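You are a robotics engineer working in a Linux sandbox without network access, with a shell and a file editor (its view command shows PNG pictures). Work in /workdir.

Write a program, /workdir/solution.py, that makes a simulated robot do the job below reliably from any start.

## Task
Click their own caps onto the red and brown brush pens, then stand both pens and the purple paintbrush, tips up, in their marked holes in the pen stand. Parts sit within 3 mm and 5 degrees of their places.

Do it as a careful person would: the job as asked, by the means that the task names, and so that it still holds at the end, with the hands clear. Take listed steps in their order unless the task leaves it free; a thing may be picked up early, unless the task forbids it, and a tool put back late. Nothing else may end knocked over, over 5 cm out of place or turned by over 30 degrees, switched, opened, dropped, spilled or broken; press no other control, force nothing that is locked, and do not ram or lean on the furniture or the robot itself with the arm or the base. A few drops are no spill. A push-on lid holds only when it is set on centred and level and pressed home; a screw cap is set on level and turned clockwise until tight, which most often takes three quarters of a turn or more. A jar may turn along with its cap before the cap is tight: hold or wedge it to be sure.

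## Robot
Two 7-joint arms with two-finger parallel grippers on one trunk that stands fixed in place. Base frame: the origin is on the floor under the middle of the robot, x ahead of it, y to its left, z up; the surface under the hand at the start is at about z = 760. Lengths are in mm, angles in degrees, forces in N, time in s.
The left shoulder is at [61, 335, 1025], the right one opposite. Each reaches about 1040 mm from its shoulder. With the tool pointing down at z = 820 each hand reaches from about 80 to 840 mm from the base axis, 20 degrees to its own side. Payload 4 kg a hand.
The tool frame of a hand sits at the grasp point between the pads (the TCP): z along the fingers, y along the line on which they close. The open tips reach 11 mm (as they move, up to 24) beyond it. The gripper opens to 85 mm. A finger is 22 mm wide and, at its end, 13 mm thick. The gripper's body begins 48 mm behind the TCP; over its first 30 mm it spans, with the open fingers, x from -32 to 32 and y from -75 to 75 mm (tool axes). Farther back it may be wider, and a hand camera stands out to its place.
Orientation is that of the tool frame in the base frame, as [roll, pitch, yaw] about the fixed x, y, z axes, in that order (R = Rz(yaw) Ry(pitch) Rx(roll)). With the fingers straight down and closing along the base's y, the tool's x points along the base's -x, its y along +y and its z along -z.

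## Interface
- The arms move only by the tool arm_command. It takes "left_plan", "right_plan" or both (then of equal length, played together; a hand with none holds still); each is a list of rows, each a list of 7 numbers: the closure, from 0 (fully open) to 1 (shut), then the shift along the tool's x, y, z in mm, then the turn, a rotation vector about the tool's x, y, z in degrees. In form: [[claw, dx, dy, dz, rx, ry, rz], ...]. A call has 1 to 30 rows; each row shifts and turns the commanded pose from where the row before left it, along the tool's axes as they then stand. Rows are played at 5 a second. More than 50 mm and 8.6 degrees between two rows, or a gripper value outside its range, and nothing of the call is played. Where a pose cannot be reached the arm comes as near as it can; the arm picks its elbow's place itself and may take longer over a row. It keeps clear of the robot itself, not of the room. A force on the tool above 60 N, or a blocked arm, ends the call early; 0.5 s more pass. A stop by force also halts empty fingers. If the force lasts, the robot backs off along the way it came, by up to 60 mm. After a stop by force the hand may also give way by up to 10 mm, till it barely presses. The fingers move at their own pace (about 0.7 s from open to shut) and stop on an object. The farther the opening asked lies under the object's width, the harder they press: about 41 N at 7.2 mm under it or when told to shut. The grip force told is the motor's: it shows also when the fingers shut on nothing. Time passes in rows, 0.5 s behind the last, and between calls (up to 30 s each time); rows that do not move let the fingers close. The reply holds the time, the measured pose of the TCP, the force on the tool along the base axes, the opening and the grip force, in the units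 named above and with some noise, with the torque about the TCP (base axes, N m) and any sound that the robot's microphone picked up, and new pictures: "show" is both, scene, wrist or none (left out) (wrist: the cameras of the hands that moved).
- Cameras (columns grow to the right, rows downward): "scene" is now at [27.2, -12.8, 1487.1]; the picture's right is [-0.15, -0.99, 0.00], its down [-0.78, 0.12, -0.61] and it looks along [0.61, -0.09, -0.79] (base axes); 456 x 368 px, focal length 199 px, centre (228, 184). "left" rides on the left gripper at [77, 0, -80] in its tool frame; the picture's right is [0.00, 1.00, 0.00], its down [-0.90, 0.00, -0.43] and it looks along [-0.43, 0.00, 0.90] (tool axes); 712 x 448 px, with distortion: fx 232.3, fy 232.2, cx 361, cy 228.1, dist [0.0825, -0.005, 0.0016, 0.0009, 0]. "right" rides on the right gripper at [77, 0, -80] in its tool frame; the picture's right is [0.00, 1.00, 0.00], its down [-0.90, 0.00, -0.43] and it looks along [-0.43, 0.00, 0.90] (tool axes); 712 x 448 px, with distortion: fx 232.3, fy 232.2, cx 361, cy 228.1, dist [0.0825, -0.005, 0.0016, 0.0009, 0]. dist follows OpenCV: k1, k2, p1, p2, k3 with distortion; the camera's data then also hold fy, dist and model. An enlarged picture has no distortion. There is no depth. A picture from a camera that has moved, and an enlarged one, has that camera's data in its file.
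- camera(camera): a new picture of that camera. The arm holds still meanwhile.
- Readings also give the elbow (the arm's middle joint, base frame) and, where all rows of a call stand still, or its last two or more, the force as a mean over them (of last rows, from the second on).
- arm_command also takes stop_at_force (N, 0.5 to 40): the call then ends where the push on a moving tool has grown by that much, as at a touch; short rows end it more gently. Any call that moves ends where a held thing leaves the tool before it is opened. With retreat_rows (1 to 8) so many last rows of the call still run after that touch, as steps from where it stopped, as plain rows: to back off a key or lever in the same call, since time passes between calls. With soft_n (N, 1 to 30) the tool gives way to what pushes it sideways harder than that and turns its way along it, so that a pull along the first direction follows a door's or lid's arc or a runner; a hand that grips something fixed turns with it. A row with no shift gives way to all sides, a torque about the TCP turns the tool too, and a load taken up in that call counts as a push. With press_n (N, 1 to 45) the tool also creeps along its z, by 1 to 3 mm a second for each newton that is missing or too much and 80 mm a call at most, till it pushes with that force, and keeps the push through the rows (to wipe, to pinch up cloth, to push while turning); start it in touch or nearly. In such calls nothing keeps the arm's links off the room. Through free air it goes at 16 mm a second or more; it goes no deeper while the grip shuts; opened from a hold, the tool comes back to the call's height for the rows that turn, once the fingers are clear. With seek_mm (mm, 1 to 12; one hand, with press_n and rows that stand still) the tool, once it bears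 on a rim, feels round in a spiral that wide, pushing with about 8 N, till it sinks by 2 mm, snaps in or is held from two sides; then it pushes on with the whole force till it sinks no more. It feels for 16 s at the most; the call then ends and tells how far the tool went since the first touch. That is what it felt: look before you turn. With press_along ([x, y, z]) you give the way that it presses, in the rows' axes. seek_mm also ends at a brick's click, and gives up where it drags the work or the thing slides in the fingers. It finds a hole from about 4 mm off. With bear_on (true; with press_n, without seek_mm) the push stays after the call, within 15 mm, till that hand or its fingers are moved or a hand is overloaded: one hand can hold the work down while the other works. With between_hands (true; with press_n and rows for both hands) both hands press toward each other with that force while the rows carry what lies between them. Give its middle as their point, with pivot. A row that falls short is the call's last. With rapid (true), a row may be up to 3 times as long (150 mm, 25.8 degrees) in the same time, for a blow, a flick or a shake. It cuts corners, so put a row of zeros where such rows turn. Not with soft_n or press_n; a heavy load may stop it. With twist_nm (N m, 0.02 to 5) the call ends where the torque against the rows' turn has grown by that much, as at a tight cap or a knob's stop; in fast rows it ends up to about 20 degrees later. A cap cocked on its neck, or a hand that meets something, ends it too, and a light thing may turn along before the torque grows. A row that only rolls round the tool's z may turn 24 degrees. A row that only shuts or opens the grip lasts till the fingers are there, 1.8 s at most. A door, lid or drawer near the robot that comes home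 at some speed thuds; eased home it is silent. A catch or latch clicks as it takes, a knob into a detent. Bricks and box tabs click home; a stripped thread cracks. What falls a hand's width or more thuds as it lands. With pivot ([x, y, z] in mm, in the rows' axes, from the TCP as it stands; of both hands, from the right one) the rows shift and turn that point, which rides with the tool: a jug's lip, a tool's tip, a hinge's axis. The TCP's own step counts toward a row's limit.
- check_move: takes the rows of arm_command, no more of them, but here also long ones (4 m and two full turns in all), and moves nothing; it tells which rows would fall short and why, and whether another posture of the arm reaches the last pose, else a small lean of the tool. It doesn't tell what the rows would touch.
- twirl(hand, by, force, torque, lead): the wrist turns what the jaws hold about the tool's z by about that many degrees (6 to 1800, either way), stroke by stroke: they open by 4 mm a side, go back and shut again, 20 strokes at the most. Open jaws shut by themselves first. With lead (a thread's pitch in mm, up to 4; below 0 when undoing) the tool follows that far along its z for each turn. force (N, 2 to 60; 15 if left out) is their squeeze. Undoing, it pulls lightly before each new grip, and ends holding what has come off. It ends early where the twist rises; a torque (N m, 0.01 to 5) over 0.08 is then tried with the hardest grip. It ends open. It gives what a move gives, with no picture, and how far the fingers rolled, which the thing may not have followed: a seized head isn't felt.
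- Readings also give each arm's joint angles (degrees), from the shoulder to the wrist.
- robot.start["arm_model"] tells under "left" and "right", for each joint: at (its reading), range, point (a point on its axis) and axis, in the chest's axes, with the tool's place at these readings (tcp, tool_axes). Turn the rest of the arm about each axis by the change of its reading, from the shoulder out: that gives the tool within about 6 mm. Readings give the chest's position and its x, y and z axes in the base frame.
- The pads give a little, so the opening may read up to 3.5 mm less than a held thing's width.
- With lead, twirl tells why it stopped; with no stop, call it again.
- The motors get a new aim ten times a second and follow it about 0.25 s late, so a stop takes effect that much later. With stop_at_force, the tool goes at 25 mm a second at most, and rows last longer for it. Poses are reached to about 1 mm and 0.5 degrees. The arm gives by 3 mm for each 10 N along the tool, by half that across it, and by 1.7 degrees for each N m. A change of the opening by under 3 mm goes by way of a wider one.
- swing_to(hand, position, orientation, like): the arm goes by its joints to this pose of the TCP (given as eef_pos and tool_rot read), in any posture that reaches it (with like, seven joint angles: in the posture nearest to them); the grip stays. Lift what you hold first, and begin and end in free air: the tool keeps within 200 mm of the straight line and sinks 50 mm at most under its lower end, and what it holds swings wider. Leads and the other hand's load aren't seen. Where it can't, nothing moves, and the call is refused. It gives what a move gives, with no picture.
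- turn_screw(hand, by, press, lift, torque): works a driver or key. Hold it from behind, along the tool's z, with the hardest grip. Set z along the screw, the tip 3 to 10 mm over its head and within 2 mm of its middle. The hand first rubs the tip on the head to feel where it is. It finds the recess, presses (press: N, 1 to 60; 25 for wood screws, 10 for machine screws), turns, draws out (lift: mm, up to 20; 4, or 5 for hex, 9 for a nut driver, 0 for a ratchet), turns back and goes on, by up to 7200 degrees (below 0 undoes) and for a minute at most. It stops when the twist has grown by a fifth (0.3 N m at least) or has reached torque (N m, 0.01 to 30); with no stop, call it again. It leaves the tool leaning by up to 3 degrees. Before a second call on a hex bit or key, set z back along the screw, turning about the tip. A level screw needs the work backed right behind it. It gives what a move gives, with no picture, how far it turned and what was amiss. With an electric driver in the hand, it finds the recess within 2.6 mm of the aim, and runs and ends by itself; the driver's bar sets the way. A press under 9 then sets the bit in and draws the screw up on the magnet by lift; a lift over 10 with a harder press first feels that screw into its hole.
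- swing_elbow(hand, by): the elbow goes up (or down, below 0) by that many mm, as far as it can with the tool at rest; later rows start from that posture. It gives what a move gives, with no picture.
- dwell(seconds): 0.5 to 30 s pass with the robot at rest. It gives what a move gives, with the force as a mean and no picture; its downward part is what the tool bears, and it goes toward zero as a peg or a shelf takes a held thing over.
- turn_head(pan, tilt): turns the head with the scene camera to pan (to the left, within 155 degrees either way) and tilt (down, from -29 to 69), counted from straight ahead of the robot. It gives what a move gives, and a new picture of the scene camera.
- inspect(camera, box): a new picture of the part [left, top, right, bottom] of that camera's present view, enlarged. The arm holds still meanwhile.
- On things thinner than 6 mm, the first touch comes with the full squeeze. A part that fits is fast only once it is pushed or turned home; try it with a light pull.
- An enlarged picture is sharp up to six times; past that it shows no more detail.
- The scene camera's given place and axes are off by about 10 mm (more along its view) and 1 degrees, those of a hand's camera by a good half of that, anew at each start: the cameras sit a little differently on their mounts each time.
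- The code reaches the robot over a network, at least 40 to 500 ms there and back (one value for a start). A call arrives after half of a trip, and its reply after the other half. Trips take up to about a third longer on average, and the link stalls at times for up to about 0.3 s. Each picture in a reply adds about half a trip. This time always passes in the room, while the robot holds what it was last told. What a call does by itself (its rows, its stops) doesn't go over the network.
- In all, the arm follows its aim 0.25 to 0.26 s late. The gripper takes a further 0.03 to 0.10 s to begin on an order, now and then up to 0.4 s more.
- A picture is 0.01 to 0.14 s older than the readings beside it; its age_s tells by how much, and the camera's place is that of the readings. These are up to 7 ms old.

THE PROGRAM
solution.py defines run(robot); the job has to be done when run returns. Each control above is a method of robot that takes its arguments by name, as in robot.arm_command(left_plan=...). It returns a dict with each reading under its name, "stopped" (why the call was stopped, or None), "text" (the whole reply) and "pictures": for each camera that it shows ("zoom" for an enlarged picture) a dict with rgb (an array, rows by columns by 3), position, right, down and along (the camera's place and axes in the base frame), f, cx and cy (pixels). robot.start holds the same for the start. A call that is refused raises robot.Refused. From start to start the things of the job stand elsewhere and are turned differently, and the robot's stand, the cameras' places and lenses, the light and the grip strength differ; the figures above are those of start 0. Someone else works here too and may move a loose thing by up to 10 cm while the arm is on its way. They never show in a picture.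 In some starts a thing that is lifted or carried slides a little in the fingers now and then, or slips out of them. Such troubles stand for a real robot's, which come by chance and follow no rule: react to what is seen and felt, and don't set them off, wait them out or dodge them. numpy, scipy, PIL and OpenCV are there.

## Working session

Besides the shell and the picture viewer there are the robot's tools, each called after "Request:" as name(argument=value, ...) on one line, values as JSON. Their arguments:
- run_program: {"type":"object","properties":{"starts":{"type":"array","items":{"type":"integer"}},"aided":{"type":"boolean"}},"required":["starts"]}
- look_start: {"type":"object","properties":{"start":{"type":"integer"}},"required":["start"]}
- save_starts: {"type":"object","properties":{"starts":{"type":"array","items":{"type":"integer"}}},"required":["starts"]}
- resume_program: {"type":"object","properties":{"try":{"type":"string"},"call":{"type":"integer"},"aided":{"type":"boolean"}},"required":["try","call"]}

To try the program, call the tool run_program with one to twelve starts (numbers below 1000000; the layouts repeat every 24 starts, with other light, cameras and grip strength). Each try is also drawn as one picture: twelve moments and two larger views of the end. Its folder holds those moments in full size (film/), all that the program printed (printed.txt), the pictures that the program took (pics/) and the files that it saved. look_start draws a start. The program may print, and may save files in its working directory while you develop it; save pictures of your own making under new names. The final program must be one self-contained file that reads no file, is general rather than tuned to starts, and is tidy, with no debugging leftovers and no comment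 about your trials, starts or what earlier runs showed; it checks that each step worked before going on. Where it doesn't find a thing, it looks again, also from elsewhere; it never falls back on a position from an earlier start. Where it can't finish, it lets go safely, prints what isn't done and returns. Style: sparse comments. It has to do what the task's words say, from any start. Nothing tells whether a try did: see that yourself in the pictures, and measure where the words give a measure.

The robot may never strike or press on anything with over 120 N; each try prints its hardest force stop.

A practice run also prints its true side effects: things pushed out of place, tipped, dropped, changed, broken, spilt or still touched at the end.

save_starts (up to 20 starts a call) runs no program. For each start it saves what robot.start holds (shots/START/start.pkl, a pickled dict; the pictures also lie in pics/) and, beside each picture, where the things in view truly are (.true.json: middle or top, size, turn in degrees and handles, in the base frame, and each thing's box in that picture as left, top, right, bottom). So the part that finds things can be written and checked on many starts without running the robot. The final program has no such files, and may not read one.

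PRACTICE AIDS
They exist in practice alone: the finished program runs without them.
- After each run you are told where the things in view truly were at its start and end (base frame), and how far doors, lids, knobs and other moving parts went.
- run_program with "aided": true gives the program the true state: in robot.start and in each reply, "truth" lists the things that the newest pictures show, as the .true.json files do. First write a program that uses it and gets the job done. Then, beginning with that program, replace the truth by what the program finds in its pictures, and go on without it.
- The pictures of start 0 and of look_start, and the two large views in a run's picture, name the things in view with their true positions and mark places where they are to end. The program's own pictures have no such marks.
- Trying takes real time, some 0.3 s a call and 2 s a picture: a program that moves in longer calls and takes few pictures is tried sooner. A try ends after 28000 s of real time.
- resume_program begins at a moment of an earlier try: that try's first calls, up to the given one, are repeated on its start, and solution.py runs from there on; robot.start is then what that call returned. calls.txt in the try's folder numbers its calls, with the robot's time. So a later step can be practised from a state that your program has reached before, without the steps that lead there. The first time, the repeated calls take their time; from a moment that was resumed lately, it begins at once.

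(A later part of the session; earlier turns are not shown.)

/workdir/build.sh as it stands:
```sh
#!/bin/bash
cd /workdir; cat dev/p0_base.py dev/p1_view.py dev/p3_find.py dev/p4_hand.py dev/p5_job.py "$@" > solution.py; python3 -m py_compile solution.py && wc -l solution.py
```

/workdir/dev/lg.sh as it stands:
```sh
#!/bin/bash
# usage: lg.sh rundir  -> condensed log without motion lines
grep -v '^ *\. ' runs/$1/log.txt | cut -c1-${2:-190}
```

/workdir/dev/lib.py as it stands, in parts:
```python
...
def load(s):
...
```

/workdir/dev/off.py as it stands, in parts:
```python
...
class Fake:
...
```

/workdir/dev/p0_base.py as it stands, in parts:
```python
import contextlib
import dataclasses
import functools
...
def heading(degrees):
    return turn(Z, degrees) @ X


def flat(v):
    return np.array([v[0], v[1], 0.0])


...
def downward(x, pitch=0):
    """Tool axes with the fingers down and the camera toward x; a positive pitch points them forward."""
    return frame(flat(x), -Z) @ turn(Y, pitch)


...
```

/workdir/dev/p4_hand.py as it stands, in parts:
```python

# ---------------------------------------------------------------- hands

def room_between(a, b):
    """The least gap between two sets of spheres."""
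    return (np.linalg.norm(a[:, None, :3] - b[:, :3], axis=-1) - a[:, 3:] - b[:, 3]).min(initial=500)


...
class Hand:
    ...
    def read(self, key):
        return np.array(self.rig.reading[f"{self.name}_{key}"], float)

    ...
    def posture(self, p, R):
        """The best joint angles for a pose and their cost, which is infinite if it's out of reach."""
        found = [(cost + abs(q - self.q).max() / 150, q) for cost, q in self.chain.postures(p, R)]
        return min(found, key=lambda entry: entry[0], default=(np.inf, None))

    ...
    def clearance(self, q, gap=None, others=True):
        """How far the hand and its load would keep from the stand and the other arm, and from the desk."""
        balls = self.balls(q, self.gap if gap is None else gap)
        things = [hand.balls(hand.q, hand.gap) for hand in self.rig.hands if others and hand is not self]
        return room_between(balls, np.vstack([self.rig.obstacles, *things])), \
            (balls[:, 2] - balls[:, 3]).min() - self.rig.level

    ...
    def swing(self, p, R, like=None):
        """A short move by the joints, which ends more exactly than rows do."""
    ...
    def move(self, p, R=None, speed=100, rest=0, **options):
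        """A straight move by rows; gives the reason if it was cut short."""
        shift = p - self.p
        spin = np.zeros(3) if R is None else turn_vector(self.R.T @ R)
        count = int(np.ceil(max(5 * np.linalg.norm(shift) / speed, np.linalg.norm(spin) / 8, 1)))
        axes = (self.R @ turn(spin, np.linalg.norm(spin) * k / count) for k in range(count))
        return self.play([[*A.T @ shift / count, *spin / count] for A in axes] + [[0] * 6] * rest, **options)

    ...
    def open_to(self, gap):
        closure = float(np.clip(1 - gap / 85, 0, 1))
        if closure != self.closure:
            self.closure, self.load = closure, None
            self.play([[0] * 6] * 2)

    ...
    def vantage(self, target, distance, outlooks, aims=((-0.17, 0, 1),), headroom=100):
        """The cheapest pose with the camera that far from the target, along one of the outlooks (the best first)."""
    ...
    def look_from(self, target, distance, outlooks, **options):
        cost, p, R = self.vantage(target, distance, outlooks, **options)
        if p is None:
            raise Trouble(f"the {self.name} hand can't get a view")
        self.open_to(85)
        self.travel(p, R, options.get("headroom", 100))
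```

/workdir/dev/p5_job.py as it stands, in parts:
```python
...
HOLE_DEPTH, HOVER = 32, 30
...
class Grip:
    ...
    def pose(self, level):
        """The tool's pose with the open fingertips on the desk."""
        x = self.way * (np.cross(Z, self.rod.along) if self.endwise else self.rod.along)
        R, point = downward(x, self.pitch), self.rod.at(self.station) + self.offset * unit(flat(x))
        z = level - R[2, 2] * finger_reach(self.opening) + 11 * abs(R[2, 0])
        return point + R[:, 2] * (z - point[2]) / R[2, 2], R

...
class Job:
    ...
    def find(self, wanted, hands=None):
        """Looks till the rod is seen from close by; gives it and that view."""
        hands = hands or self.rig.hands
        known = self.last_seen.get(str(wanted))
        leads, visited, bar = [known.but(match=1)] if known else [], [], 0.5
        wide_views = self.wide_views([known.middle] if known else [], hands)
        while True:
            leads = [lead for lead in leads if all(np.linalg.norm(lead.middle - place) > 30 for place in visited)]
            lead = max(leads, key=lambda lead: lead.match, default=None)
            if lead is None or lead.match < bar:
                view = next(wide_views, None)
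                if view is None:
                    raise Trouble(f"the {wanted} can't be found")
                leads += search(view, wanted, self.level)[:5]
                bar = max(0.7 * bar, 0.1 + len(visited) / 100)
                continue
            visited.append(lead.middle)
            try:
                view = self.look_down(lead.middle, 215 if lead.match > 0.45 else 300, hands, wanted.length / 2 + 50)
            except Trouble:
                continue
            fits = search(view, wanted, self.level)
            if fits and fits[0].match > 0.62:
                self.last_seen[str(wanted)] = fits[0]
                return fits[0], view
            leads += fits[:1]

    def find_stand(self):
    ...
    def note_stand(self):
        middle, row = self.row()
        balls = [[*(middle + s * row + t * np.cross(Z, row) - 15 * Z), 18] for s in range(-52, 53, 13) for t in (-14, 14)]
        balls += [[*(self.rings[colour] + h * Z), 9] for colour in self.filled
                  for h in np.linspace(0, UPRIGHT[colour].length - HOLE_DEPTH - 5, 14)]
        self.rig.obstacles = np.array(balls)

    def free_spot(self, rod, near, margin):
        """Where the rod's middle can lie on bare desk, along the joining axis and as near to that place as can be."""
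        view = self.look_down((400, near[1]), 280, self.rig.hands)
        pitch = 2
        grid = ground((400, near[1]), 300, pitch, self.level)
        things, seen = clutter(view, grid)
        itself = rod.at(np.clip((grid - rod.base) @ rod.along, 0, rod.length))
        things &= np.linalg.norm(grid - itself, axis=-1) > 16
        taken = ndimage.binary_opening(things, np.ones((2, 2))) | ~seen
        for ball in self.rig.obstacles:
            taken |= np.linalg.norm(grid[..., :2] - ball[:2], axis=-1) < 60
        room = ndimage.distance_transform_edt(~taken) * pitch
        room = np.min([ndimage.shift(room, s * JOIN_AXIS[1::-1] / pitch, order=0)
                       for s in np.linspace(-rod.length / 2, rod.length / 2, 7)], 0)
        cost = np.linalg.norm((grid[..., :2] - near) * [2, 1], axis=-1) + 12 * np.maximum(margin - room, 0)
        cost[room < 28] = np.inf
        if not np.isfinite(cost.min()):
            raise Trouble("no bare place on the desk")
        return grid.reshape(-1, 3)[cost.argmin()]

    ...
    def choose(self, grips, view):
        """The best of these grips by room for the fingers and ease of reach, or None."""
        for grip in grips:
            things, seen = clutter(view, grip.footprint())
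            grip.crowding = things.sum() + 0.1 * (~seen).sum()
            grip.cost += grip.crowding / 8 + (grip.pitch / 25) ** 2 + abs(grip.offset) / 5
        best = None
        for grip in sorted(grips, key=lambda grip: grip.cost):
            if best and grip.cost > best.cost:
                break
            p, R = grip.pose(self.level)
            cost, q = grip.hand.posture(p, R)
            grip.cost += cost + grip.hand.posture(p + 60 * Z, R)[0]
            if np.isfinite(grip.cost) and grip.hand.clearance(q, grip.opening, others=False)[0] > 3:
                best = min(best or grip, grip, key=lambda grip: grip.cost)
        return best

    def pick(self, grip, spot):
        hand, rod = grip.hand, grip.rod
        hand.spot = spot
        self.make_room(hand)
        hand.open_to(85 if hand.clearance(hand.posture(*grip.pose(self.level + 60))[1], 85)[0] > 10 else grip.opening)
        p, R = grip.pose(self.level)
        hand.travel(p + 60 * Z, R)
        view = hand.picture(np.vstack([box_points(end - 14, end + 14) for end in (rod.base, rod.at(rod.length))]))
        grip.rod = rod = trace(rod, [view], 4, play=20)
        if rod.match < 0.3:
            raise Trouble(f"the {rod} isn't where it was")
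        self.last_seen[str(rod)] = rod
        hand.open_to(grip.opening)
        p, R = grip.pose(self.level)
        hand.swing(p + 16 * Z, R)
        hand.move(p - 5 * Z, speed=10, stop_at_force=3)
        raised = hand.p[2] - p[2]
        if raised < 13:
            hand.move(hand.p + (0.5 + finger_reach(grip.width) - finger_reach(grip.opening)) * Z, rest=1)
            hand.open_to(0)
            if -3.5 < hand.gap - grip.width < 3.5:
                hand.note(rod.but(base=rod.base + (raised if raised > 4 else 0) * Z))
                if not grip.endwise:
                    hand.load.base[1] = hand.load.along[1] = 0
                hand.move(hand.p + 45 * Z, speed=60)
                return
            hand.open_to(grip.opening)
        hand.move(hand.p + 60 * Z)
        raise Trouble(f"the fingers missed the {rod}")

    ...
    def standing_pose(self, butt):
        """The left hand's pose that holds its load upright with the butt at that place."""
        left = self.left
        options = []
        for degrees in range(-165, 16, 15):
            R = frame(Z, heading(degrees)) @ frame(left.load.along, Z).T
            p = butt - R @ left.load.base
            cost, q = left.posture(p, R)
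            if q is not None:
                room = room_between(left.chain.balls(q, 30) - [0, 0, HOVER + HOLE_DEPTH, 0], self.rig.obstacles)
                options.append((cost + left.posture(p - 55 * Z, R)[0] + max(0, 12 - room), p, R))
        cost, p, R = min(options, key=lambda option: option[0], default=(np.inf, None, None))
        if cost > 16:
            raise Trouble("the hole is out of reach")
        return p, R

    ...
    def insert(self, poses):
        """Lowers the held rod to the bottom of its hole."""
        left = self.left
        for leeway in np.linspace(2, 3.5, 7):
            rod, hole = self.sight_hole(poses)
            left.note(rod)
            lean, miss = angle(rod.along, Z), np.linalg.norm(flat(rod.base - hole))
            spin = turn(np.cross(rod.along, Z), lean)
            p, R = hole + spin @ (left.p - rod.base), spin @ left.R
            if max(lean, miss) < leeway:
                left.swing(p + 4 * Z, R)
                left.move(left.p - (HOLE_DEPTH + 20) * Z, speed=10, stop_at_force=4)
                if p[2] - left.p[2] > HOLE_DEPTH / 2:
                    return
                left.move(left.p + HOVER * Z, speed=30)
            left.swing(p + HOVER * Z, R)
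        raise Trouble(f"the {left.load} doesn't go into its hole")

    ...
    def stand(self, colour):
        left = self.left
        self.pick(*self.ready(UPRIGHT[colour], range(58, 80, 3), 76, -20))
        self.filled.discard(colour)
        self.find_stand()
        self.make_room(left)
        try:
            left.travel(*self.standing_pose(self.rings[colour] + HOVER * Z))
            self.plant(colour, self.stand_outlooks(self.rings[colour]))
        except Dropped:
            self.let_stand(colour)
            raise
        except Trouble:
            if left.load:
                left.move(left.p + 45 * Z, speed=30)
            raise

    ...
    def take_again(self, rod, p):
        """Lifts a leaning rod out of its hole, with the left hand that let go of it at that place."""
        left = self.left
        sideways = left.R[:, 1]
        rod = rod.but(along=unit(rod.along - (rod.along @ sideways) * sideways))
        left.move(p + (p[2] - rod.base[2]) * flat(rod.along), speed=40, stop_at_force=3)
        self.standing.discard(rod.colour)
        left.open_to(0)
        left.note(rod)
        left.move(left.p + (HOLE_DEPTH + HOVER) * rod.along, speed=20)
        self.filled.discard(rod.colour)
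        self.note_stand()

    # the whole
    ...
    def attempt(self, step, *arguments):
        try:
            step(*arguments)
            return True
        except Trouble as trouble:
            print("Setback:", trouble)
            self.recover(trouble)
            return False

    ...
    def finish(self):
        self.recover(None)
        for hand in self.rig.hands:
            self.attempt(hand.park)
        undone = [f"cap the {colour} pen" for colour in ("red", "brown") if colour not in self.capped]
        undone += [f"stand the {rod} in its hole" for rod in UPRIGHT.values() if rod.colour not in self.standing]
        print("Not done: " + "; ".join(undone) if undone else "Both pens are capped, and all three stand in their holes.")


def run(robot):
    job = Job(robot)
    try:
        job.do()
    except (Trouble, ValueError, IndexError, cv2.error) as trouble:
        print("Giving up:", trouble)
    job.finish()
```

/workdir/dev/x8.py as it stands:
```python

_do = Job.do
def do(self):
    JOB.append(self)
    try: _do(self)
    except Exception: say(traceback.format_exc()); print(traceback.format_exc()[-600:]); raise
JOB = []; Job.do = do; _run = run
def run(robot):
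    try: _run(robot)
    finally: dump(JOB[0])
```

```bash
cd /workdir && dev/lg.sh 015_start9 170 | grep -v '^ *T ' | sed -n '/FAULT drop left <purple/,$p' | head -90; ls runs/015_start9 runs/015_start9/film
```

```text
 FAULT drop left <purple paintbrush mid [ 422.9 -245.9  930.5] hd -46.1 el 72.9 m 0.76>
 ! stand: the purple paintbrush slipped out of the fingers
> recover the purple paintbrush slipped out of the fingers @425 t=914.5
> check_stand  @425 t=914.5
 > find_stand  @425 t=914.5
 > survey [purple] [[[ 464.6 -362.7  922.3] arr] [[ 560.  -270.7  931. ] arr]] @429 t=931.1
 < survey  = []
> stand purple @433 t=941.7
 > ready purple paintbrush range(58, 80, 3) 76 -20 @433 t=941.7
  > find purple paintbrush @433 t=941.7
   < search V437 purple paintbrush 759.75 = [<purple paintbrush mid [ 479.  -319.4  763.4] hd -51.5 el 0.0 m 0.78> <purple paintbrush mid [ 487.4 -329.7  763.4] hd 128.7 
  < find  = [<purple paintbrush mid [ 479.  -319.4  763.4] hd -51.5 el 0.0 m 0.78> V437]
  > free_spot <purple paintbrush mid [ 479.  -319.4  763.4] hd -51.5 el 0.0 m 0.78> [380 220] 45 @437 t=954.5
  < free_spot  = [380.  180.  759.8]
  > set_out <purple paintbrush mid [ 479.  -319.4  763.4] hd -51.5 el 0.0 m 0.78> V437 [380.  180.  759.8] @443 t=968.2
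   < choose [<grip left purple paintbrush s6 p0 w1 e0 o0 crowd 0 cost 1. = <grip right purple paintbrush s82 p15 w-1 e0 o0 crowd 0 cost 1.4>
   > free_spot <purple paintbrush mid [ 479.  -319.4  763.4] hd -51.5 el 0.0 m 0.78> [410  40] 45 @443 t=968.2
   < free_spot  = [410.   40.  759.8]
   > pick <grip right purple paintbrush s82 p15 w-1 e0 o0 crowd 0 cost 1.4> [410.   40.  759.8] @445 t=973.1
    ! pick: the purple paintbrush isn't where it was
   ! set_out: the purple paintbrush isn't where it was
  ! ready: the purple paintbrush isn't where it was
 ! stand: the purple paintbrush isn't where it was
> recover the purple paintbrush isn't where it was @452 t=987.7
> check_stand  @452 t=987.7
 > find_stand  @452 t=987.7
 > survey [purple] [[[ 464.8 -362.5  922.3] arr] [[ 560.2 -270.5  931. ] arr]] @455 t=992.6
 < survey  = []
> stand purple @459 t=1003.0
 > ready purple paintbrush range(58, 80, 3) 76 -20 @459 t=1003.0
  > find purple paintbrush @459 t=1003.0
   < search V469 purple paintbrush 759.75 = [<purple paintbrush mid [ 469.8 -323.4  763.4] hd -47.2 el 0.0 m 0.77> <purple paintbrush mid [ 479.1 -333.2  763.4] hd 134.3 
  < find  = [<purple paintbrush mid [ 469.8 -323.4  763.4] hd -47.2 el 0.0 m 0.77> V469]
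  > free_spot <purple paintbrush mid [ 469.8 -323.4  763.4] hd -47.2 el 0.0 m 0.77> [380 220] 45 @469 t=1027.2
  < free_spot  = [398.  174.  759.8]
  > set_out <purple paintbrush mid [ 469.8 -323.4  763.4] hd -47.2 el 0.0 m 0.77> V469 [398.  174.  759.8] @474 t=1037.5
   < choose [<grip left purple paintbrush s6 p0 w1 e0 o0 crowd 0 cost 1. = <grip right purple paintbrush s94 p0 w-1 e0 o0 crowd 0 cost 0.9>
   > free_spot <purple paintbrush mid [ 469.8 -323.4  763.4] hd -47.2 el 0.0 m 0.77> [410  40] 45 @474 t=1037.5
   < free_spot  = [410.   40.  759.8]
   > pick <grip right purple paintbrush s94 p0 w-1 e0 o0 crowd 0 cost 0.9> [410.   40.  759.8] @476 t=1042.5
   < pick <purple paintbrush mid [ 475.3 -322.4  763.4] hd -48.9 el 0.0 m 0.72> gap 7.2
   > lay right @489 t=1067.9
    ! lay: no clear way for the right hand
   ! set_out: no clear way for the right hand
  ! ready: no clear way for the right hand
 ! stand: no clear way for the right hand
> recover no clear way for the right hand @489 t=1067.9
 > lay right @489 t=1067.9
  ! lay: no clear way for the right hand
 > lay right @489 t=1067.9
  ! lay: no clear way for the right hand
 > lay right @489 t=1067.9
  ! lay: no clear way for the right hand
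 > lay right @489 t=1067.9
  ! lay: no clear way for the right hand
 > set_down right @489 t=1067.9
> check_stand  @492 t=1076.8
 > find_stand  @492 t=1076.8
 > survey [purple] [[[ 464.8 -362.6  922.3] arr] [[ 560.1 -270.6  931. ] arr]] @496 t=1083.5
 < survey  = []
> stand purple @500 t=1093.8
 > ready purple paintbrush range(58, 80, 3) 76 -20 @500 t=1093.8
  > find purple paintbrush @500 t=1093.8
   < search V510 purple paintbrush 759.75 = [<purple paintbrush mid [ 472.1 -323.   763.4] hd -47.4 el 0.0 m 0.76> <purple paintbrush mid [ 440.3 -288.4  763.4] hd -47.5 
  < find  = [<purple paintbrush mid [ 472.1 -323.   763.4] hd -47.4 el 0.0 m 0.76> V510]
  > free_spot <purple paintbrush mid [ 472.1 -323.   763.4] hd -47.4 el 0.0 m 0.76> [380 220] 45 @510 t=1117.9
  < free_spot  = [400.  174.  759.8]
  > set_out <purple paintbrush mid [ 472.1 -323.   763.4] hd -47.4 el 0.0 m 0.76> V510 [400.  174.  759.8] @516 t=1129.3
   < choose [<grip left purple paintbrush s6 p0 w1 e0 o0 crowd 0 cost 1. = <grip right purple paintbrush s94 p0 w-1 e0 o0 crowd 2 cost 1.2>
   > free_spot <purple paintbrush mid [ 472.1 -323.   763.4] hd -47.4 el 0.0 m 0.76> [410  40] 45 @516 t=1129.3
   < free_spot  = [410.   40.  759.8]
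   > pick <grip right purple paintbrush s94 p0 w-1 e0 o0 crowd 2 cost 1.2> [410.   40.  759.8] @518 t=1134.8
   < pick <purple paintbrush mid [ 476.4 -322.5  763.4] hd -48.7 el 0.0 m 0.67> gap 6.9
   > lay right @531 t=1160.8
    ! lay: no clear way for the right hand
   ! set_out: no clear way for the right hand
  ! ready: no clear way for the right hand
 ! stand: no clear way for the right hand
> recover no clear way for the right hand @531 t=1160.8
 > lay right @531 t=1160.8
  ! lay: no clear way for the right hand
 > lay right @531 t=1160.8
  ! lay: no clear way for the right hand
 > lay right @531 t=1160.8
  ! lay: no clear way for the right hand
 > lay right @531 t=1160.8
  ! lay: no clear way for the right hand
 > set_down right @531 t=1160.8
> check_stand  @534 t=1169.3
 > find_stand  @534 t=1169.3
runs/015_start9:
calls.txt
film
film.png
log.txt
pics
printed.txt
solution.py
views.pkl

runs/015_start9/film:
00_0s.png
01_60s.png
02_120s.png
03_189s.png
04_300s.png
05_470s.png
06_764s.png
07_949s.png
08_1170s.png
09_1445s.png
10_1784s.png
11_2161s.png
```

View /workdir/start0/pics/000_scene.png

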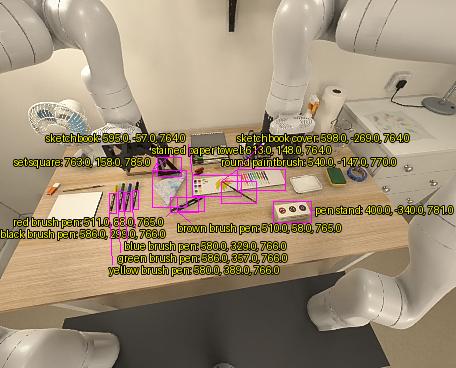

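```bash
cd /workdir && export OMP_NUM_THREADS=1 OPENBLAS_NUM_THREADS=1 && cat dev/lib.py && sed -n '/FAULT drop left <purple/,$p' runs/015_start9/log.txt | grep -n -E '^ *(T|\. (42[4-9]|48[0-9]) )' | head -40 | cut -c1-200; grep -n "left hand didn't get there" runs/015_start9/log.txt | head -3
```

```text
import pickle,sys,time,os
for f in ['p0_base','p1_view','p3_find','p4_hand','p5_job']:
    if os.path.exists(f'/workdir/dev/{f}.py'): exec(compile(open(f'/workdir/dev/{f}.py').read(),f+'.py','exec'))
np.set_printoptions(precision=2,suppress=True,linewidth=200)
S=[0,1,2,5,6,7,11,12,13,15,16,21]
def grips(r):
    return [c for h in('left','right') for c in gripper_boxes(np.array(r[h+'_eef_pos']),Rotation.from_euler('xyz',r[h+'_tool_rot'],degrees=True).as_matrix(),r[h+'_finger_gap'])]
def load(s):
    T,log=pickle.load(open(f'/workdir/runs/009_start{s}/log.pkl','rb'))
    M=pickle.load(open('/workdir/dev/mounts.pkl','rb')); mounts={}
    for h in('left','right'):
        m=Mount(); m.shift,m.twist,_=M[s,h]; mounts[h]=m
    V=[(t,h,View(list(r['pictures'].values())[0],mounts[h],grips(r))) for t,h,r in log]
    for h in mounts:
        g=np.stack([*np.meshgrid(np.arange(300,750,4.),np.arange(-350,350,4.),indexing='ij')],-1); g=np.dstack([g,np.full(g.shape[:2],760.)])
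        px=np.vstack([a[b] for a,b in (v.sample(g) for t,hh,v in V if hh==h and t=='cal')])
        mounts[h].wood=np.median(px,0)
    return T,V,mounts
def save(name,rgb): cv2.imwrite(name,np.ascontiguousarray(np.clip(rgb,0,255).astype(np.uint8)[...,::-1]))
names=['red brush pen','brown brush pen','round paintbrush','red pen cap','brown pen cap']
def rod_of(T,n):
    t=T[n]; kind='cap' if 'cap' in n else 'paintbrush' if 'paint' in n else 'pen'
    d=heading(t['yaw']+90)
    if kind=='paintbrush': d=turn(np.cross(heading(t['yaw']+117),Z),5)@heading(t['yaw']+117)
    r=Rod(kind,n.split()[0].replace('round','purple'),np.zeros(3),d); r.base=np.array(t['centre'])-d*r.length/2
    if kind!='paintbrush': r.base[2]=760+r.radius(40)
    return r
def err(f,r):
    d=f.middle-r.middle; return abs(d@np.cross(Z,r.along)),d@r.along,angle(flat(f.along),flat(r.along))
3:   T round paintbrush [466.0, -315.0, 789.0] -133.0 101
6: . 424 arm_c l t=912.4 p [ 415.4 -219.4  921.5] F [-0.1  0.2  0.1] gap 20.1 q [ 21  44 -32 106  64 -17 -34]  
7: . 425 arm_c l t=914.5 p [ 409.8 -170.7  954.8] F [0.1 0.5 1. ] gap 20.1 q [ 10  38 -40 112  74 -16 -41]  
12:  . 426 swing l t=925.2 p [ 330.   480.1 1029.5] err 0.3 dq 4 F [-0.2 -0.1 -0.2] gap 20.1 q [-97  30 -98 107  30  80 151]  
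13:  . 427 swing r t=928.3 p [ 384.7 -355.5 1005.7] err 0.8 dq 1 F [ 0.  -0.3  0.7] gap 85.3 q [-61  25 -74 103  20  76 151]  
14:  . 428 swing r t=931.1 p [ 473.1 -242.2  963.9] err 0.5 dq 2 F [0.5 0.6 0.2] gap 85.3 q [-20  36 -52  87  23  79 146]  
88:    . 480 swing l t=1052.4 p [ 330.3  480.4 1030. ] err 0.6 dq 4 F [-0.1  0.5 -0.1] gap 85.2 q [-97  30 -98 106  30  79 152]  
89:    . 481 arm_c r t=1054.3 p [ 330.1 -479.9 1029.5] F [ 0.   0.2 -0.1] gap 17.3 q [-96  30 -98 106  30  80 151]  
90:    . 482 swing r t=1057.0 p [ 382.1 -394.6  946.6] err 0.4 dq 0 F [-0.7 -0.9 -0.5] gap 17.3 q [-70  33 -82 114  34  65 119]  
91:    . 483 swing r t=1059.8 p [ 470.  -323.4  843.1] err 0.6 dq 1 F [ 0.3  0.6 -0.2] gap 17.3 q [-32  40 -49 109  39  50  95]  
92:    . 485 swing r t=1061.7 p [ 475.7 -322.8  799.5] err 0.2 dq 6 F [ 0.1 -0.1  0.4] gap 17.3 q [-28  44 -44 110  44  45  90]  
93:    . 486 arm_c r t=1063.3 p [ 475.8 -322.5  795. ] F [ 0.1  0.8 -1.3] gap 17.3 q [-28  44 -44 110  44  44  90] stopped in row 4 (right hand): the force on the tool changed by as much as was asked;
94:    . 487 arm_c r t=1064.6 p [ 475.1 -322.4  795.1] F [ 0.4  0.6 -0.2] gap 17.3 q [-28  44 -44 110  44  44  90]  
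95:    . 488 arm_c r t=1066.2 p [ 475.2 -322.4  795.3] F [ 0.1 -0.2  0.4] gap 7.2 q [-28  44 -44 110  44  44  90]  
96:      T round paintbrush [467.0, -314.0, 790.0] -135.0 101
97:    . 489 arm_c r t=1067.9 p [ 475.3 -322.4  840.7] F [-0.1  0.7  0.2] gap 7.2 q [-31  40 -48 108  39  50  94]  
98:      T round paintbrush [468.0, -314.0, 835.0] -135.0 101
116:    T round paintbrush [468.0, -314.0, 790.0] -135.0 101
118:    T round paintbrush [468.0, -315.0, 789.0] -138.0 101
167:      T round paintbrush [468.0, -314.0, 790.0] -140.0 101
169:      T round paintbrush [469.0, -315.0, 835.0] -140.0 101
187:    T round paintbrush [470.0, -314.0, 790.0] -142.0 101
189:    T round paintbrush [469.0, -314.0, 789.0] -165.0 101
236:      T round paintbrush [468.0, -315.0, 789.0] 73.0 101
238:      T round paintbrush [467.0, -317.0, 789.0] 45.0 101
240:      T round paintbrush [470.0, -314.0, 789.0] 40.0 101
242:      T round paintbrush [470.0, -313.0, 833.0] 40.0 101
260:    T round paintbrush [470.0, -314.0, 789.0] 40.0 101
262:    T round paintbrush [469.0, -314.0, 789.0] 36.0 101
293:    T brown brush pen [378.0, 235.0, 766.0] 76.0 89
295:    T brown brush pen [377.0, 235.0, 811.0] 76.0 89
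296:    T brown pen cap [426.0, 223.0, 811.0] 75.0 89
305:   T brown brush pen [377.0, 234.0, 811.0] 76.0 89
307:   T brown brush pen [377.0, 235.0, 811.0] 76.0 89
312:   T brown brush pen [371.0, 236.0, 893.0] 76.0 89
313:   T brown pen cap [420.0, 224.0, 892.0] 75.0 90
315:   T brown brush pen [368.0, 139.0, 895.0] 74.0 67
316:   T brown pen cap [409.0, 117.0, 914.0] 44.0 67
318:   T brown brush pen [382.0, 34.0, 895.0] 65.0 47
319:   T brown pen cap [407.0, 7.0, 929.0] 13.0 47
1349: ! stand: the left hand didn't get there: out of reach
1350:> recover the left hand didn't get there: out of reach @811 t=1773.6
1429: ! stand: the left hand didn't get there: out of reach
```

View /workdir/runs/015_start9/film/08_1170s.png

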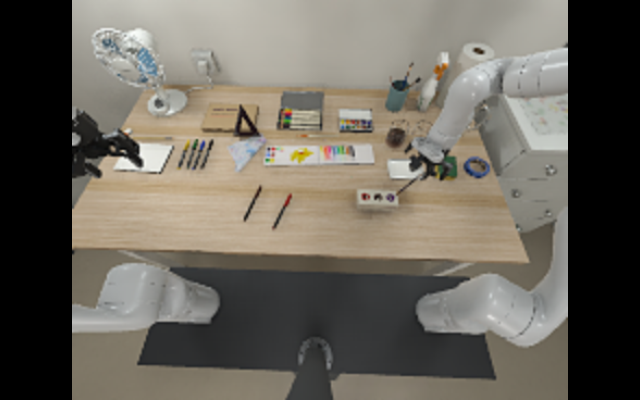

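```bash
cd /workdir && export OMP_NUM_THREADS=1 OPENBLAS_NUM_THREADS=1 && ls shots shots/0 shots/0/pics 2>/dev/null | head -50; cat > /tmp/r.py <<'E'
exec(open('/workdir/dev/off.py').read())
job=Job(Fake(0))
for y in range(-700,701,100):
    row=[]
    for pitch in (0,15,22):
        best=0
        for x in range(500,1100,10):
            ok=False
            for h in job.rig.hands:
                for yaw in (0,180):
                    R=downward(heading(yaw),pitch if yaw==0 else -pitch)
                    if np.isfinite(h.posture(np.array([x,y,784.]),R)[0]): ok=True
            if ok: best=x
        row.append(best)
    print(y,row)
E
python3 /tmp/r.py; python3 - <<'E'
import json,glob
f=sorted(glob.glob('/workdir/shots/0/**/*scene*.true.json',recursive=True))[0]
for t in json.load(open(f)) if isinstance(json.load(open(f)),list) else json.load(open(f))['things']: print({k:v for k,v in t.items() if k not in('box',)})
E
```

```text
shots:
0
1
10
11
12
13
14
15
16
17
18
19
2
20
21
22
23
3
4
5
6
7
8
9

shots/0:
pics
start.pkl

shots/0/pics:
000_left.json
000_left.png
000_left.true.json
000_right.json
000_right.png
000_right.true.json
000_scene.json
000_scene.png
000_scene.true.json
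-700 [680, 760, 800]
-600 [730, 810, 850]
-500 [760, 840, 880]
-400 [780, 860, 900]
-300 [780, 860, 900]
-200 [770, 850, 890]
-100 [740, 820, 860]
0 [700, 780, 820]
100 [740, 820, 860]
200 [770, 850, 890]
300 [780, 860, 900]
400 [780, 860, 900]
500 [760, 840, 880]
600 [730, 810, 850]
700 [680, 760, 800]
{'name': 'red brush pen', 'centre': [511.0, 88.0, 765.0], 'size': [11.0, 11.0, 131.0], 'yaw': -156.0, 'tilt': 90, 'foot_top_z': [759.0, 772.0]}
{'name': 'brown brush pen', 'centre': [510.0, 58.0, 765.0], 'size': [11.0, 11.0, 131.0], 'yaw': -156.0, 'tilt': 90, 'foot_top_z': [759.0, 772.0]}
{'name': 'round paintbrush', 'centre': [540.0, -147.0, 770.0], 'size': [8.0, 8.0, 187.0], 'yaw': -70.0, 'tilt': 85, 'foot_top_z': [758.0, 782.0]}
{'name': 'red pen cap', 'centre': [696.0, 14.0, 766.0], 'size': [15.0, 13.0, 46.0], 'yaw': 18.0, 'tilt': 90, 'foot_top_z': [758.0, 775.0]}
{'name': 'brown pen cap', 'centre': [675.0, 19.0, 767.0], 'size': [15.0, 13.0, 46.0], 'yaw': 21.0, 'tilt': 90, 'foot_top_z': [757.0, 777.0]}
{'name': 'pen stand', 'centre': [400.0, -340.0, 781.0], 'size': [132.0, 56.0, 42.0], 'yaw': -90.0, 'tilt': 0, 'foot_top_z': [760.0, 802.0]}
{'name': 'stained paper towel', 'centre': [613.0, 148.0, 764.0], 'corners': [[712.0, 108.0, 763.0], [631.0, 232.0, 764.0], [509.0, 179.0, 763.0], [661.0, 77.0, 765.0]], 'top_z': 775.0}
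{'name': 'sketchbook cover', 'centre': [598.0, -269.0, 764.0], 'handles': [[598.0, -371.0, 764.0]], 'moves': 'turns', 'axis': [-1.0, -0.01, 0.0], 'pivot': [596.0, -163.0, 768.0], 'now': -0.0, 'shut_open': [180.0, 0.0]}
{'name': 'black brush pen', 'centre': [586.0, 299.0, 766.0], 'size': [11.0, 11.0, 131.0], 'yaw': -94.0, 'tilt': 89, 'foot_top_z': [758.0, 773.0]}
{'name': 'blue brush pen', 'centre': [580.0, 329.0, 766.0], 'size': [11.0, 11.0, 131.0], 'yaw': -94.0, 'tilt': 89, 'foot_top_z': [758.0, 773.0]}
{'name': 'sketchbook', 'centre': [595.0, -57.0, 764.0], 'size': [210.0, 92.0, 8.0], 'yaw': -89.0, 'tilt': 0, 'foot_top_z': [760.0, 767.0]}
{'name': 'black pen cap', 'centre': [637.0, 297.0, 767.0], 'size': [15.0, 13.0, 46.0], 'yaw': -94.0, 'tilt': 89, 'foot_top_z': [758.0, 776.0]}
{'name': 'green brush pen', 'centre': [586.0, 357.0, 766.0], 'size': [11.0, 11.0, 131.0], 'yaw': -91.0, 'tilt': 89, 'foot_top_z': [758.0, 773.0]}
{'name': 'blue pen cap', 'centre': [631.0, 328.0, 767.0], 'size': [15.0, 13.0, 46.0], 'yaw': -94.0, 'tilt': 89, 'foot_top_z': [758.0, 776.0]}
{'name': 'set square', 'centre': [763.0, 158.0, 785.0], 'size': [108.0, 186.0, 2.0], 'yaw': -87.0, 'tilt': 0, 'foot_top_z': [783.0, 786.0]}
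{'name': 'yellow brush pen', 'centre': [580.0, 389.0, 766.0], 'size': [11.0, 11.0, 131.0], 'yaw': -92.0, 'tilt': 89, 'foot_top_z': [758.0, 773.0]}
```

```bash
cd /workdir && grep -n -E 'swing [lr] .* p \[ *(8[0-9][0-9]|9[0-9][0-9])' runs/015_start6/log.txt | cut -c1-170 | head -20; echo; grep -h -E 'swing [lr] .* p \[ *(7[6-9][0-9]|8[0-9][0-9]|9[0-9][0-9])' runs/013_*/log.txt | cut -c1-150 | head
```

```text
920:   . 571 swing r t=1287.6 p [ 844.  -392.3  961.9] err 0.8 dq 0 F [ 0.1 -0.2  0.6] gap 85.0 q [-25  60 -45  43  24  58  72]  
921:   . 572 swing r t=1289.6 p [ 931.6 -381.3  950. ] err 20.8 dq 4 F [-5.6 -1.4 19.1] gap 85.0 q [-13  70 -34  18  20  60  71]  
922:   . 573 swing r t=1291.8 p [ 842.5 -392.1  974.9] err 0.6 dq 1 F [-0.2  0.8  0.2] gap 85.0 q [-26  59 -44  44  22  57  72]  
965:   . 616 swing l t=1396.9 p [830.9 305.4 953.7] err 1.0 dq 1 F [-0.2  0.1  0.4] gap 85.2 q [-12  59 -34  38  21  66  56]  
967:   . 618 swing l t=1404.1 p [829.1 104.2 946.7] err 0.7 dq 1 F [-0.1  0.6  0. ] gap 85.2 q [  9  59 -22  38  19  60   9]  
1672:   . 1167 swing l t=2743.9 p [815.7 314.2 963.2] err 0.8 dq 4 F [ 0.4 -0.1  0.2] gap 85.3 q [-10  60 -30  30  15  76  89]  
```

```bash
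cd /workdir && cp -r dev dev_bak_$(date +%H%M) && python3 - <<'E'
import re
p='/workdir/dev/p5_job.py'; s=open(p).read()
def rep(a,b):
    global s
    assert s.count(a)==1,(s.count(a),a)
    s=s.replace(a,b)
rep('''        hand.open_to(85 if hand.clearance(hand.posture(*grip.pose(self.level + 60))[1], 85)[0] > 10 else grip.opening)
        p, R = grip.pose(self.level)
''','''        p, R = grip.pose(self.level)
        q = hand.posture(p + 60 * Z, R)[1]
        hand.open_to(85 if q is not None and hand.clearance(q, 85)[0] > 10 else grip.opening)
''')
rep('''                    hand.load.base[1] = hand.load.along[1] = 0
''','''                    hand.load.base[1] = hand.load.along[1] = 0
                self.vacate(rod.colour)
''')
rep('''        self.filled.discard(colour)
        self.find_stand()
''','''        self.find_stand()
''')
rep('''        self.filled.discard(rod.colour)
        self.note_stand()
''','''        self.vacate(rod.colour)
''')
rep('''    def free_spot(self''','''    def vacate(self, colour):
        self.filled.discard(colour)
        self.note_stand()

    def free_spot(self''')
rep('''            if max(lean, miss) < leeway:
                left.swing(p + 4 * Z, R)
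                left.move(left.p - (HOLE_DEPTH + 20) * Z, speed=10, stop_at_force=4)
''','''            if max(lean, miss) < leeway:
                if not left.move(p + 4 * Z, R, speed=20, stop_at_force=4):
                    left.swing(p + 4 * Z, R)
                    left.move(left.p - (HOLE_DEPTH + 20) * Z, speed=10, stop_at_force=4)
''')
rep('''                left.move(left.p + HOVER * Z, speed=30)
            left.swing(p + HOVER * Z, R)
''','''                left.move(left.p + HOVER * Z, speed=30)
            left.swing(p + max(HOVER, left.p[2] - p[2]) * Z, R)
''') if False else None
rep("left.move(left.p + 45 * Z, speed=30)","left.move(left.p + (HOLE_DEPTH + HOVER) * Z, speed=30)")
rep('''            leads = [lead for lead in leads if all(np.linalg.norm(lead.middle - place) > 30 for place in visited)]
''','''            leads = [lead for lead in leads if np.linalg.norm(flat(lead.middle)) < REACH
                     and all(np.linalg.norm(lead.middle - place) > 30 for place in visited)]
''')
rep('''        except Trouble as trouble:
            print("Setback:", trouble)''','''        except (Trouble, ValueError, IndexError, cv2.error) as trouble:
            print("Setback:", trouble)''')
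rep('''    except (Trouble, ValueError, IndexError, cv2.error) as trouble:
        print("Giving up:", trouble)''','''    except Exception as trouble:
        print("Giving up:", trouble)''')
open(p,'w').write(s)
p='/workdir/dev/p4_hand.py'; s=open(p).read()
rep('''            if q is not None:
                options.append((cost + rank''','''            if q is not None and np.linalg.norm(flat(p)) < REACH - 60:
                options.append((cost + rank''')
rep('''# ---------------------------------------------------------------- hands

''','''# ---------------------------------------------------------------- hands

REACH = 880


''')
open(p,'w').write(s)
E
sed -n '/def insert/,/def let_stand/p' dev/p5_job.py; grep -h 'sight_hole  =' runs/013_*/log.txt | cut -c1-150 | head -20
```

```text
    def insert(self, poses):
        """Lowers the held rod to the bottom of its hole."""
        left = self.left
        for leeway in np.linspace(2, 3.5, 7):
            rod, hole = self.sight_hole(poses)
            left.note(rod)
            lean, miss = angle(rod.along, Z), np.linalg.norm(flat(rod.base - hole))
            spin = turn(np.cross(rod.along, Z), lean)
            p, R = hole + spin @ (left.p - rod.base), spin @ left.R
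            if max(lean, miss) < leeway:
                if not left.move(p + 4 * Z, R, speed=20, stop_at_force=4):
                    left.swing(p + 4 * Z, R)
                    left.move(left.p - (HOLE_DEPTH + 20) * Z, speed=10, stop_at_force=4)
                if p[2] - left.p[2] > HOLE_DEPTH / 2:
                    return
                left.move(left.p + HOVER * Z, speed=30)
            left.swing(p + HOVER * Z, R)
        raise Trouble(f"the {left.load} doesn't go into its hole")

    def let_stand(self, colour):
  < sight_hole  = [<purple paintbrush mid [ 398.7 -376.4  923.9] hd 103.4 el 85.6 m 0.64> [ 400.1 -382.8  800.7]]
  < sight_hole  = [<purple paintbrush mid [ 400.1 -382.7  924.2] hd 150.6 el 89.5 m 0.63> [ 400.5 -383.   801.1]]
  < sight_hole  = [<brown capped pen mid [ 400.4 -339.7  901.8] hd 74.4 el 89.1 m 0.51> [ 400.2 -340.8  800.8]]
  < sight_hole  = [<red capped pen mid [ 400.6 -297.9  901.5] hd 78.2 el 89.3 m 0.61> [ 400.  -298.7  800.7]]
  < sight_hole  = [<purple paintbrush mid [ 397.7 -375.1  925.3] hd 106.3 el 85.5 m 0.61> [ 399.7 -382.2  801.2]]
  < sight_hole  = [<purple paintbrush mid [ 400.  -382.2  924.6] hd 140.3 el 90.0 m 0.62> [ 399.8 -382.2  801.1]]
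  < sight_hole  = [<brown capped pen mid [ 399.6 -338.2  901.4] hd 122.9 el 89.5 m 0.55> [ 399.8 -340.   800.7]]
  < sight_hole  = [<red capped pen mid [ 400.4 -296.8  901.7] hd 100.9 el 89.2 m 0.61> [ 399.9 -298.   801.3]]
  < sight_hole  = [<purple paintbrush mid [ 399.6 -375.   929.4] hd 100.4 el 85.3 m 0.58> [ 400.1 -382.1  801.6]]
  < sight_hole  = [<purple paintbrush mid [ 400.4 -381.7  925.2] hd 136.1 el 89.6 m 0.65> [ 400.6 -382.2  801.7]]
  < sight_hole  = [<purple paintbrush mid [ 399.9 -382.2  924.7] hd 167.0 el 89.9 m 0.66> [ 400.3 -382.3  801.4]]
  < sight_hole  = [<brown capped pen mid [ 401.6 -338.7  903.7] hd 104.2 el 89.0 m 0.53> [ 400.2 -340.1  801.4]]
  < sight_hole  = [<red capped pen mid [ 401.2 -296.3  903.4] hd 96.5 el 89.0 m 0.54> [ 400.1 -298.1  801.4]]
  < sight_hole  = [<purple paintbrush mid [ 399.  -375.4  925.3] hd 101.5 el 85.5 m 0.61> [ 400.2 -381.9  801.5]]
  < sight_hole  = [<purple paintbrush mid [ 400.  -381.6  924.6] hd 135.0 el 89.8 m 0.62> [ 400.2 -381.9  801.5]]
  < sight_hole  = [<brown capped pen mid [ 400.2 -338.4  902.7] hd 92.7 el 89.2 m 0.52> [ 400.3 -339.8  801. ]]
  < sight_hole  = [<red capped pen mid [ 400.7 -296.5  902.8] hd 146.7 el 89.5 m 0.62> [ 400.4 -297.8  801.4]]
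  < sight_hole  = [<purple paintbrush mid [ 449.5 -323.8  929.7] hd 103.3 el 85.4 m 0.73> [ 450.8 -331.1  801.4]]
  < sight_hole  = [<purple paintbrush mid [ 450.7 -330.8  924.6] hd 132.3 el 89.6 m 0.76> [ 450.6 -331.   801.4]]
  < sight_hole  = [<purple paintbrush mid [ 451.7 -338.9  925.6] hd -70.8 el 86.7 m 0.61> [ 450.1 -330.7  801.1]]
```

```bash
cd /workdir && ./build.sh && awk 'length>120{print FILENAME": "FNR": "length}' solution.py; python3 -m pyflakes solution.py 2>&1 | head; python3 - <<'E'
import ast,re,collections
s=open('/workdir/solution.py').read(); t=ast.parse(s)
words=collections.Counter(re.findall(r'[A-Za-z_]\w*',s))
for n in ast.walk(t):
    if isinstance(n,(ast.FunctionDef,ast.ClassDef)) and words[n.name]<2: print('unused def',n.name)
    if isinstance(n,ast.FunctionDef):
        st={x.id for x in ast.walk(n) if isinstance(x,ast.Name) and isinstance(x.ctx,ast.Store)}|{a.arg for a in n.args.args}
        ld={x.id for x in ast.walk(n) if isinstance(x,ast.Name) and isinstance(x.ctx,ast.Load)}
        u=st-ld-{'_','self'}
        if u: print(n.name,u)
for n in t.body:
    if isinstance(n,ast.Assign):
        for x in ast.walk(n.targets[0]):
            if isinstance(x,ast.Name) and words[x.id]<2: print('unused const',x.id)
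E
grep -n '#' solution.py
```

```text
1397 solution.py
solution.py: 947: 122
solution.py: 1388: 122
python3.13: No module named pyflakes
unused def run
unused def __str__
look_from {'cost'}
65:# ---------------------------------------------------------------- arms
143:# ---------------------------------------------------------------- pictures
292:# ---------------------------------------------------------------- pens, caps and brush
303:# A finish is three tones followed by the leeway of each.
515:# ---------------------------------------------------------------- pen stand
568:# ---------------------------------------------------------------- hands
649:    # planning
701:    # moving
753:    # looking
791:# ---------------------------------------------------------------- the job
853:    # getting ready
874:    # finding
990:    # picking up and putting down
1091:    # capping
1189:    # standing
1320:    # the whole
```

```bash
cd /workdir && python3 - <<'E'
def edit(p,pairs):
    s=open(p).read()
    for a,b in pairs:
        assert s.count(a)==1,(s.count(a),a)
        s=s.replace(a,b)
    open(p,'w').write(s)
edit('dev/p5_job.py',[
('''        balls = [[*(middle + s * row + t * np.cross(Z, row) - 15 * Z), 18] for s in range(-52, 53, 13) for t in (-14, 14)]
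''','''        balls = [[*(middle + s * row + t * np.cross(Z, row) - 15 * Z), 18]
                 for s in range(-52, 53, 13) for t in (-14, 14)]
'''),
('''        print("Not done: " + "; ".join(undone) if undone else "Both pens are capped, and all three stand in their holes.")
''','''        print("Not done: " + "; ".join(undone) if undone else "The pens are capped; all three stand in their holes.")
'''),
])
edit('dev/p4_hand.py',[("        cost, p, R = self.vantage(target, distance, outlooks, **options)","        _, p, R = self.vantage(target, distance, outlooks, **options)")])
edit('dev/p0_base.py',[("import contextlib\n",'''"""Caps the red and brown brush pens, then stands them and the purple paintbrush in the pen stand.

Lengths are in mm, angles in degrees and forces in N; places are in the base frame unless said otherwise.
"""
import contextlib
''')])
E
./build.sh dev/dbg.py dev/x8.py dev/x9.py
```

```text
1515 solution.py
```

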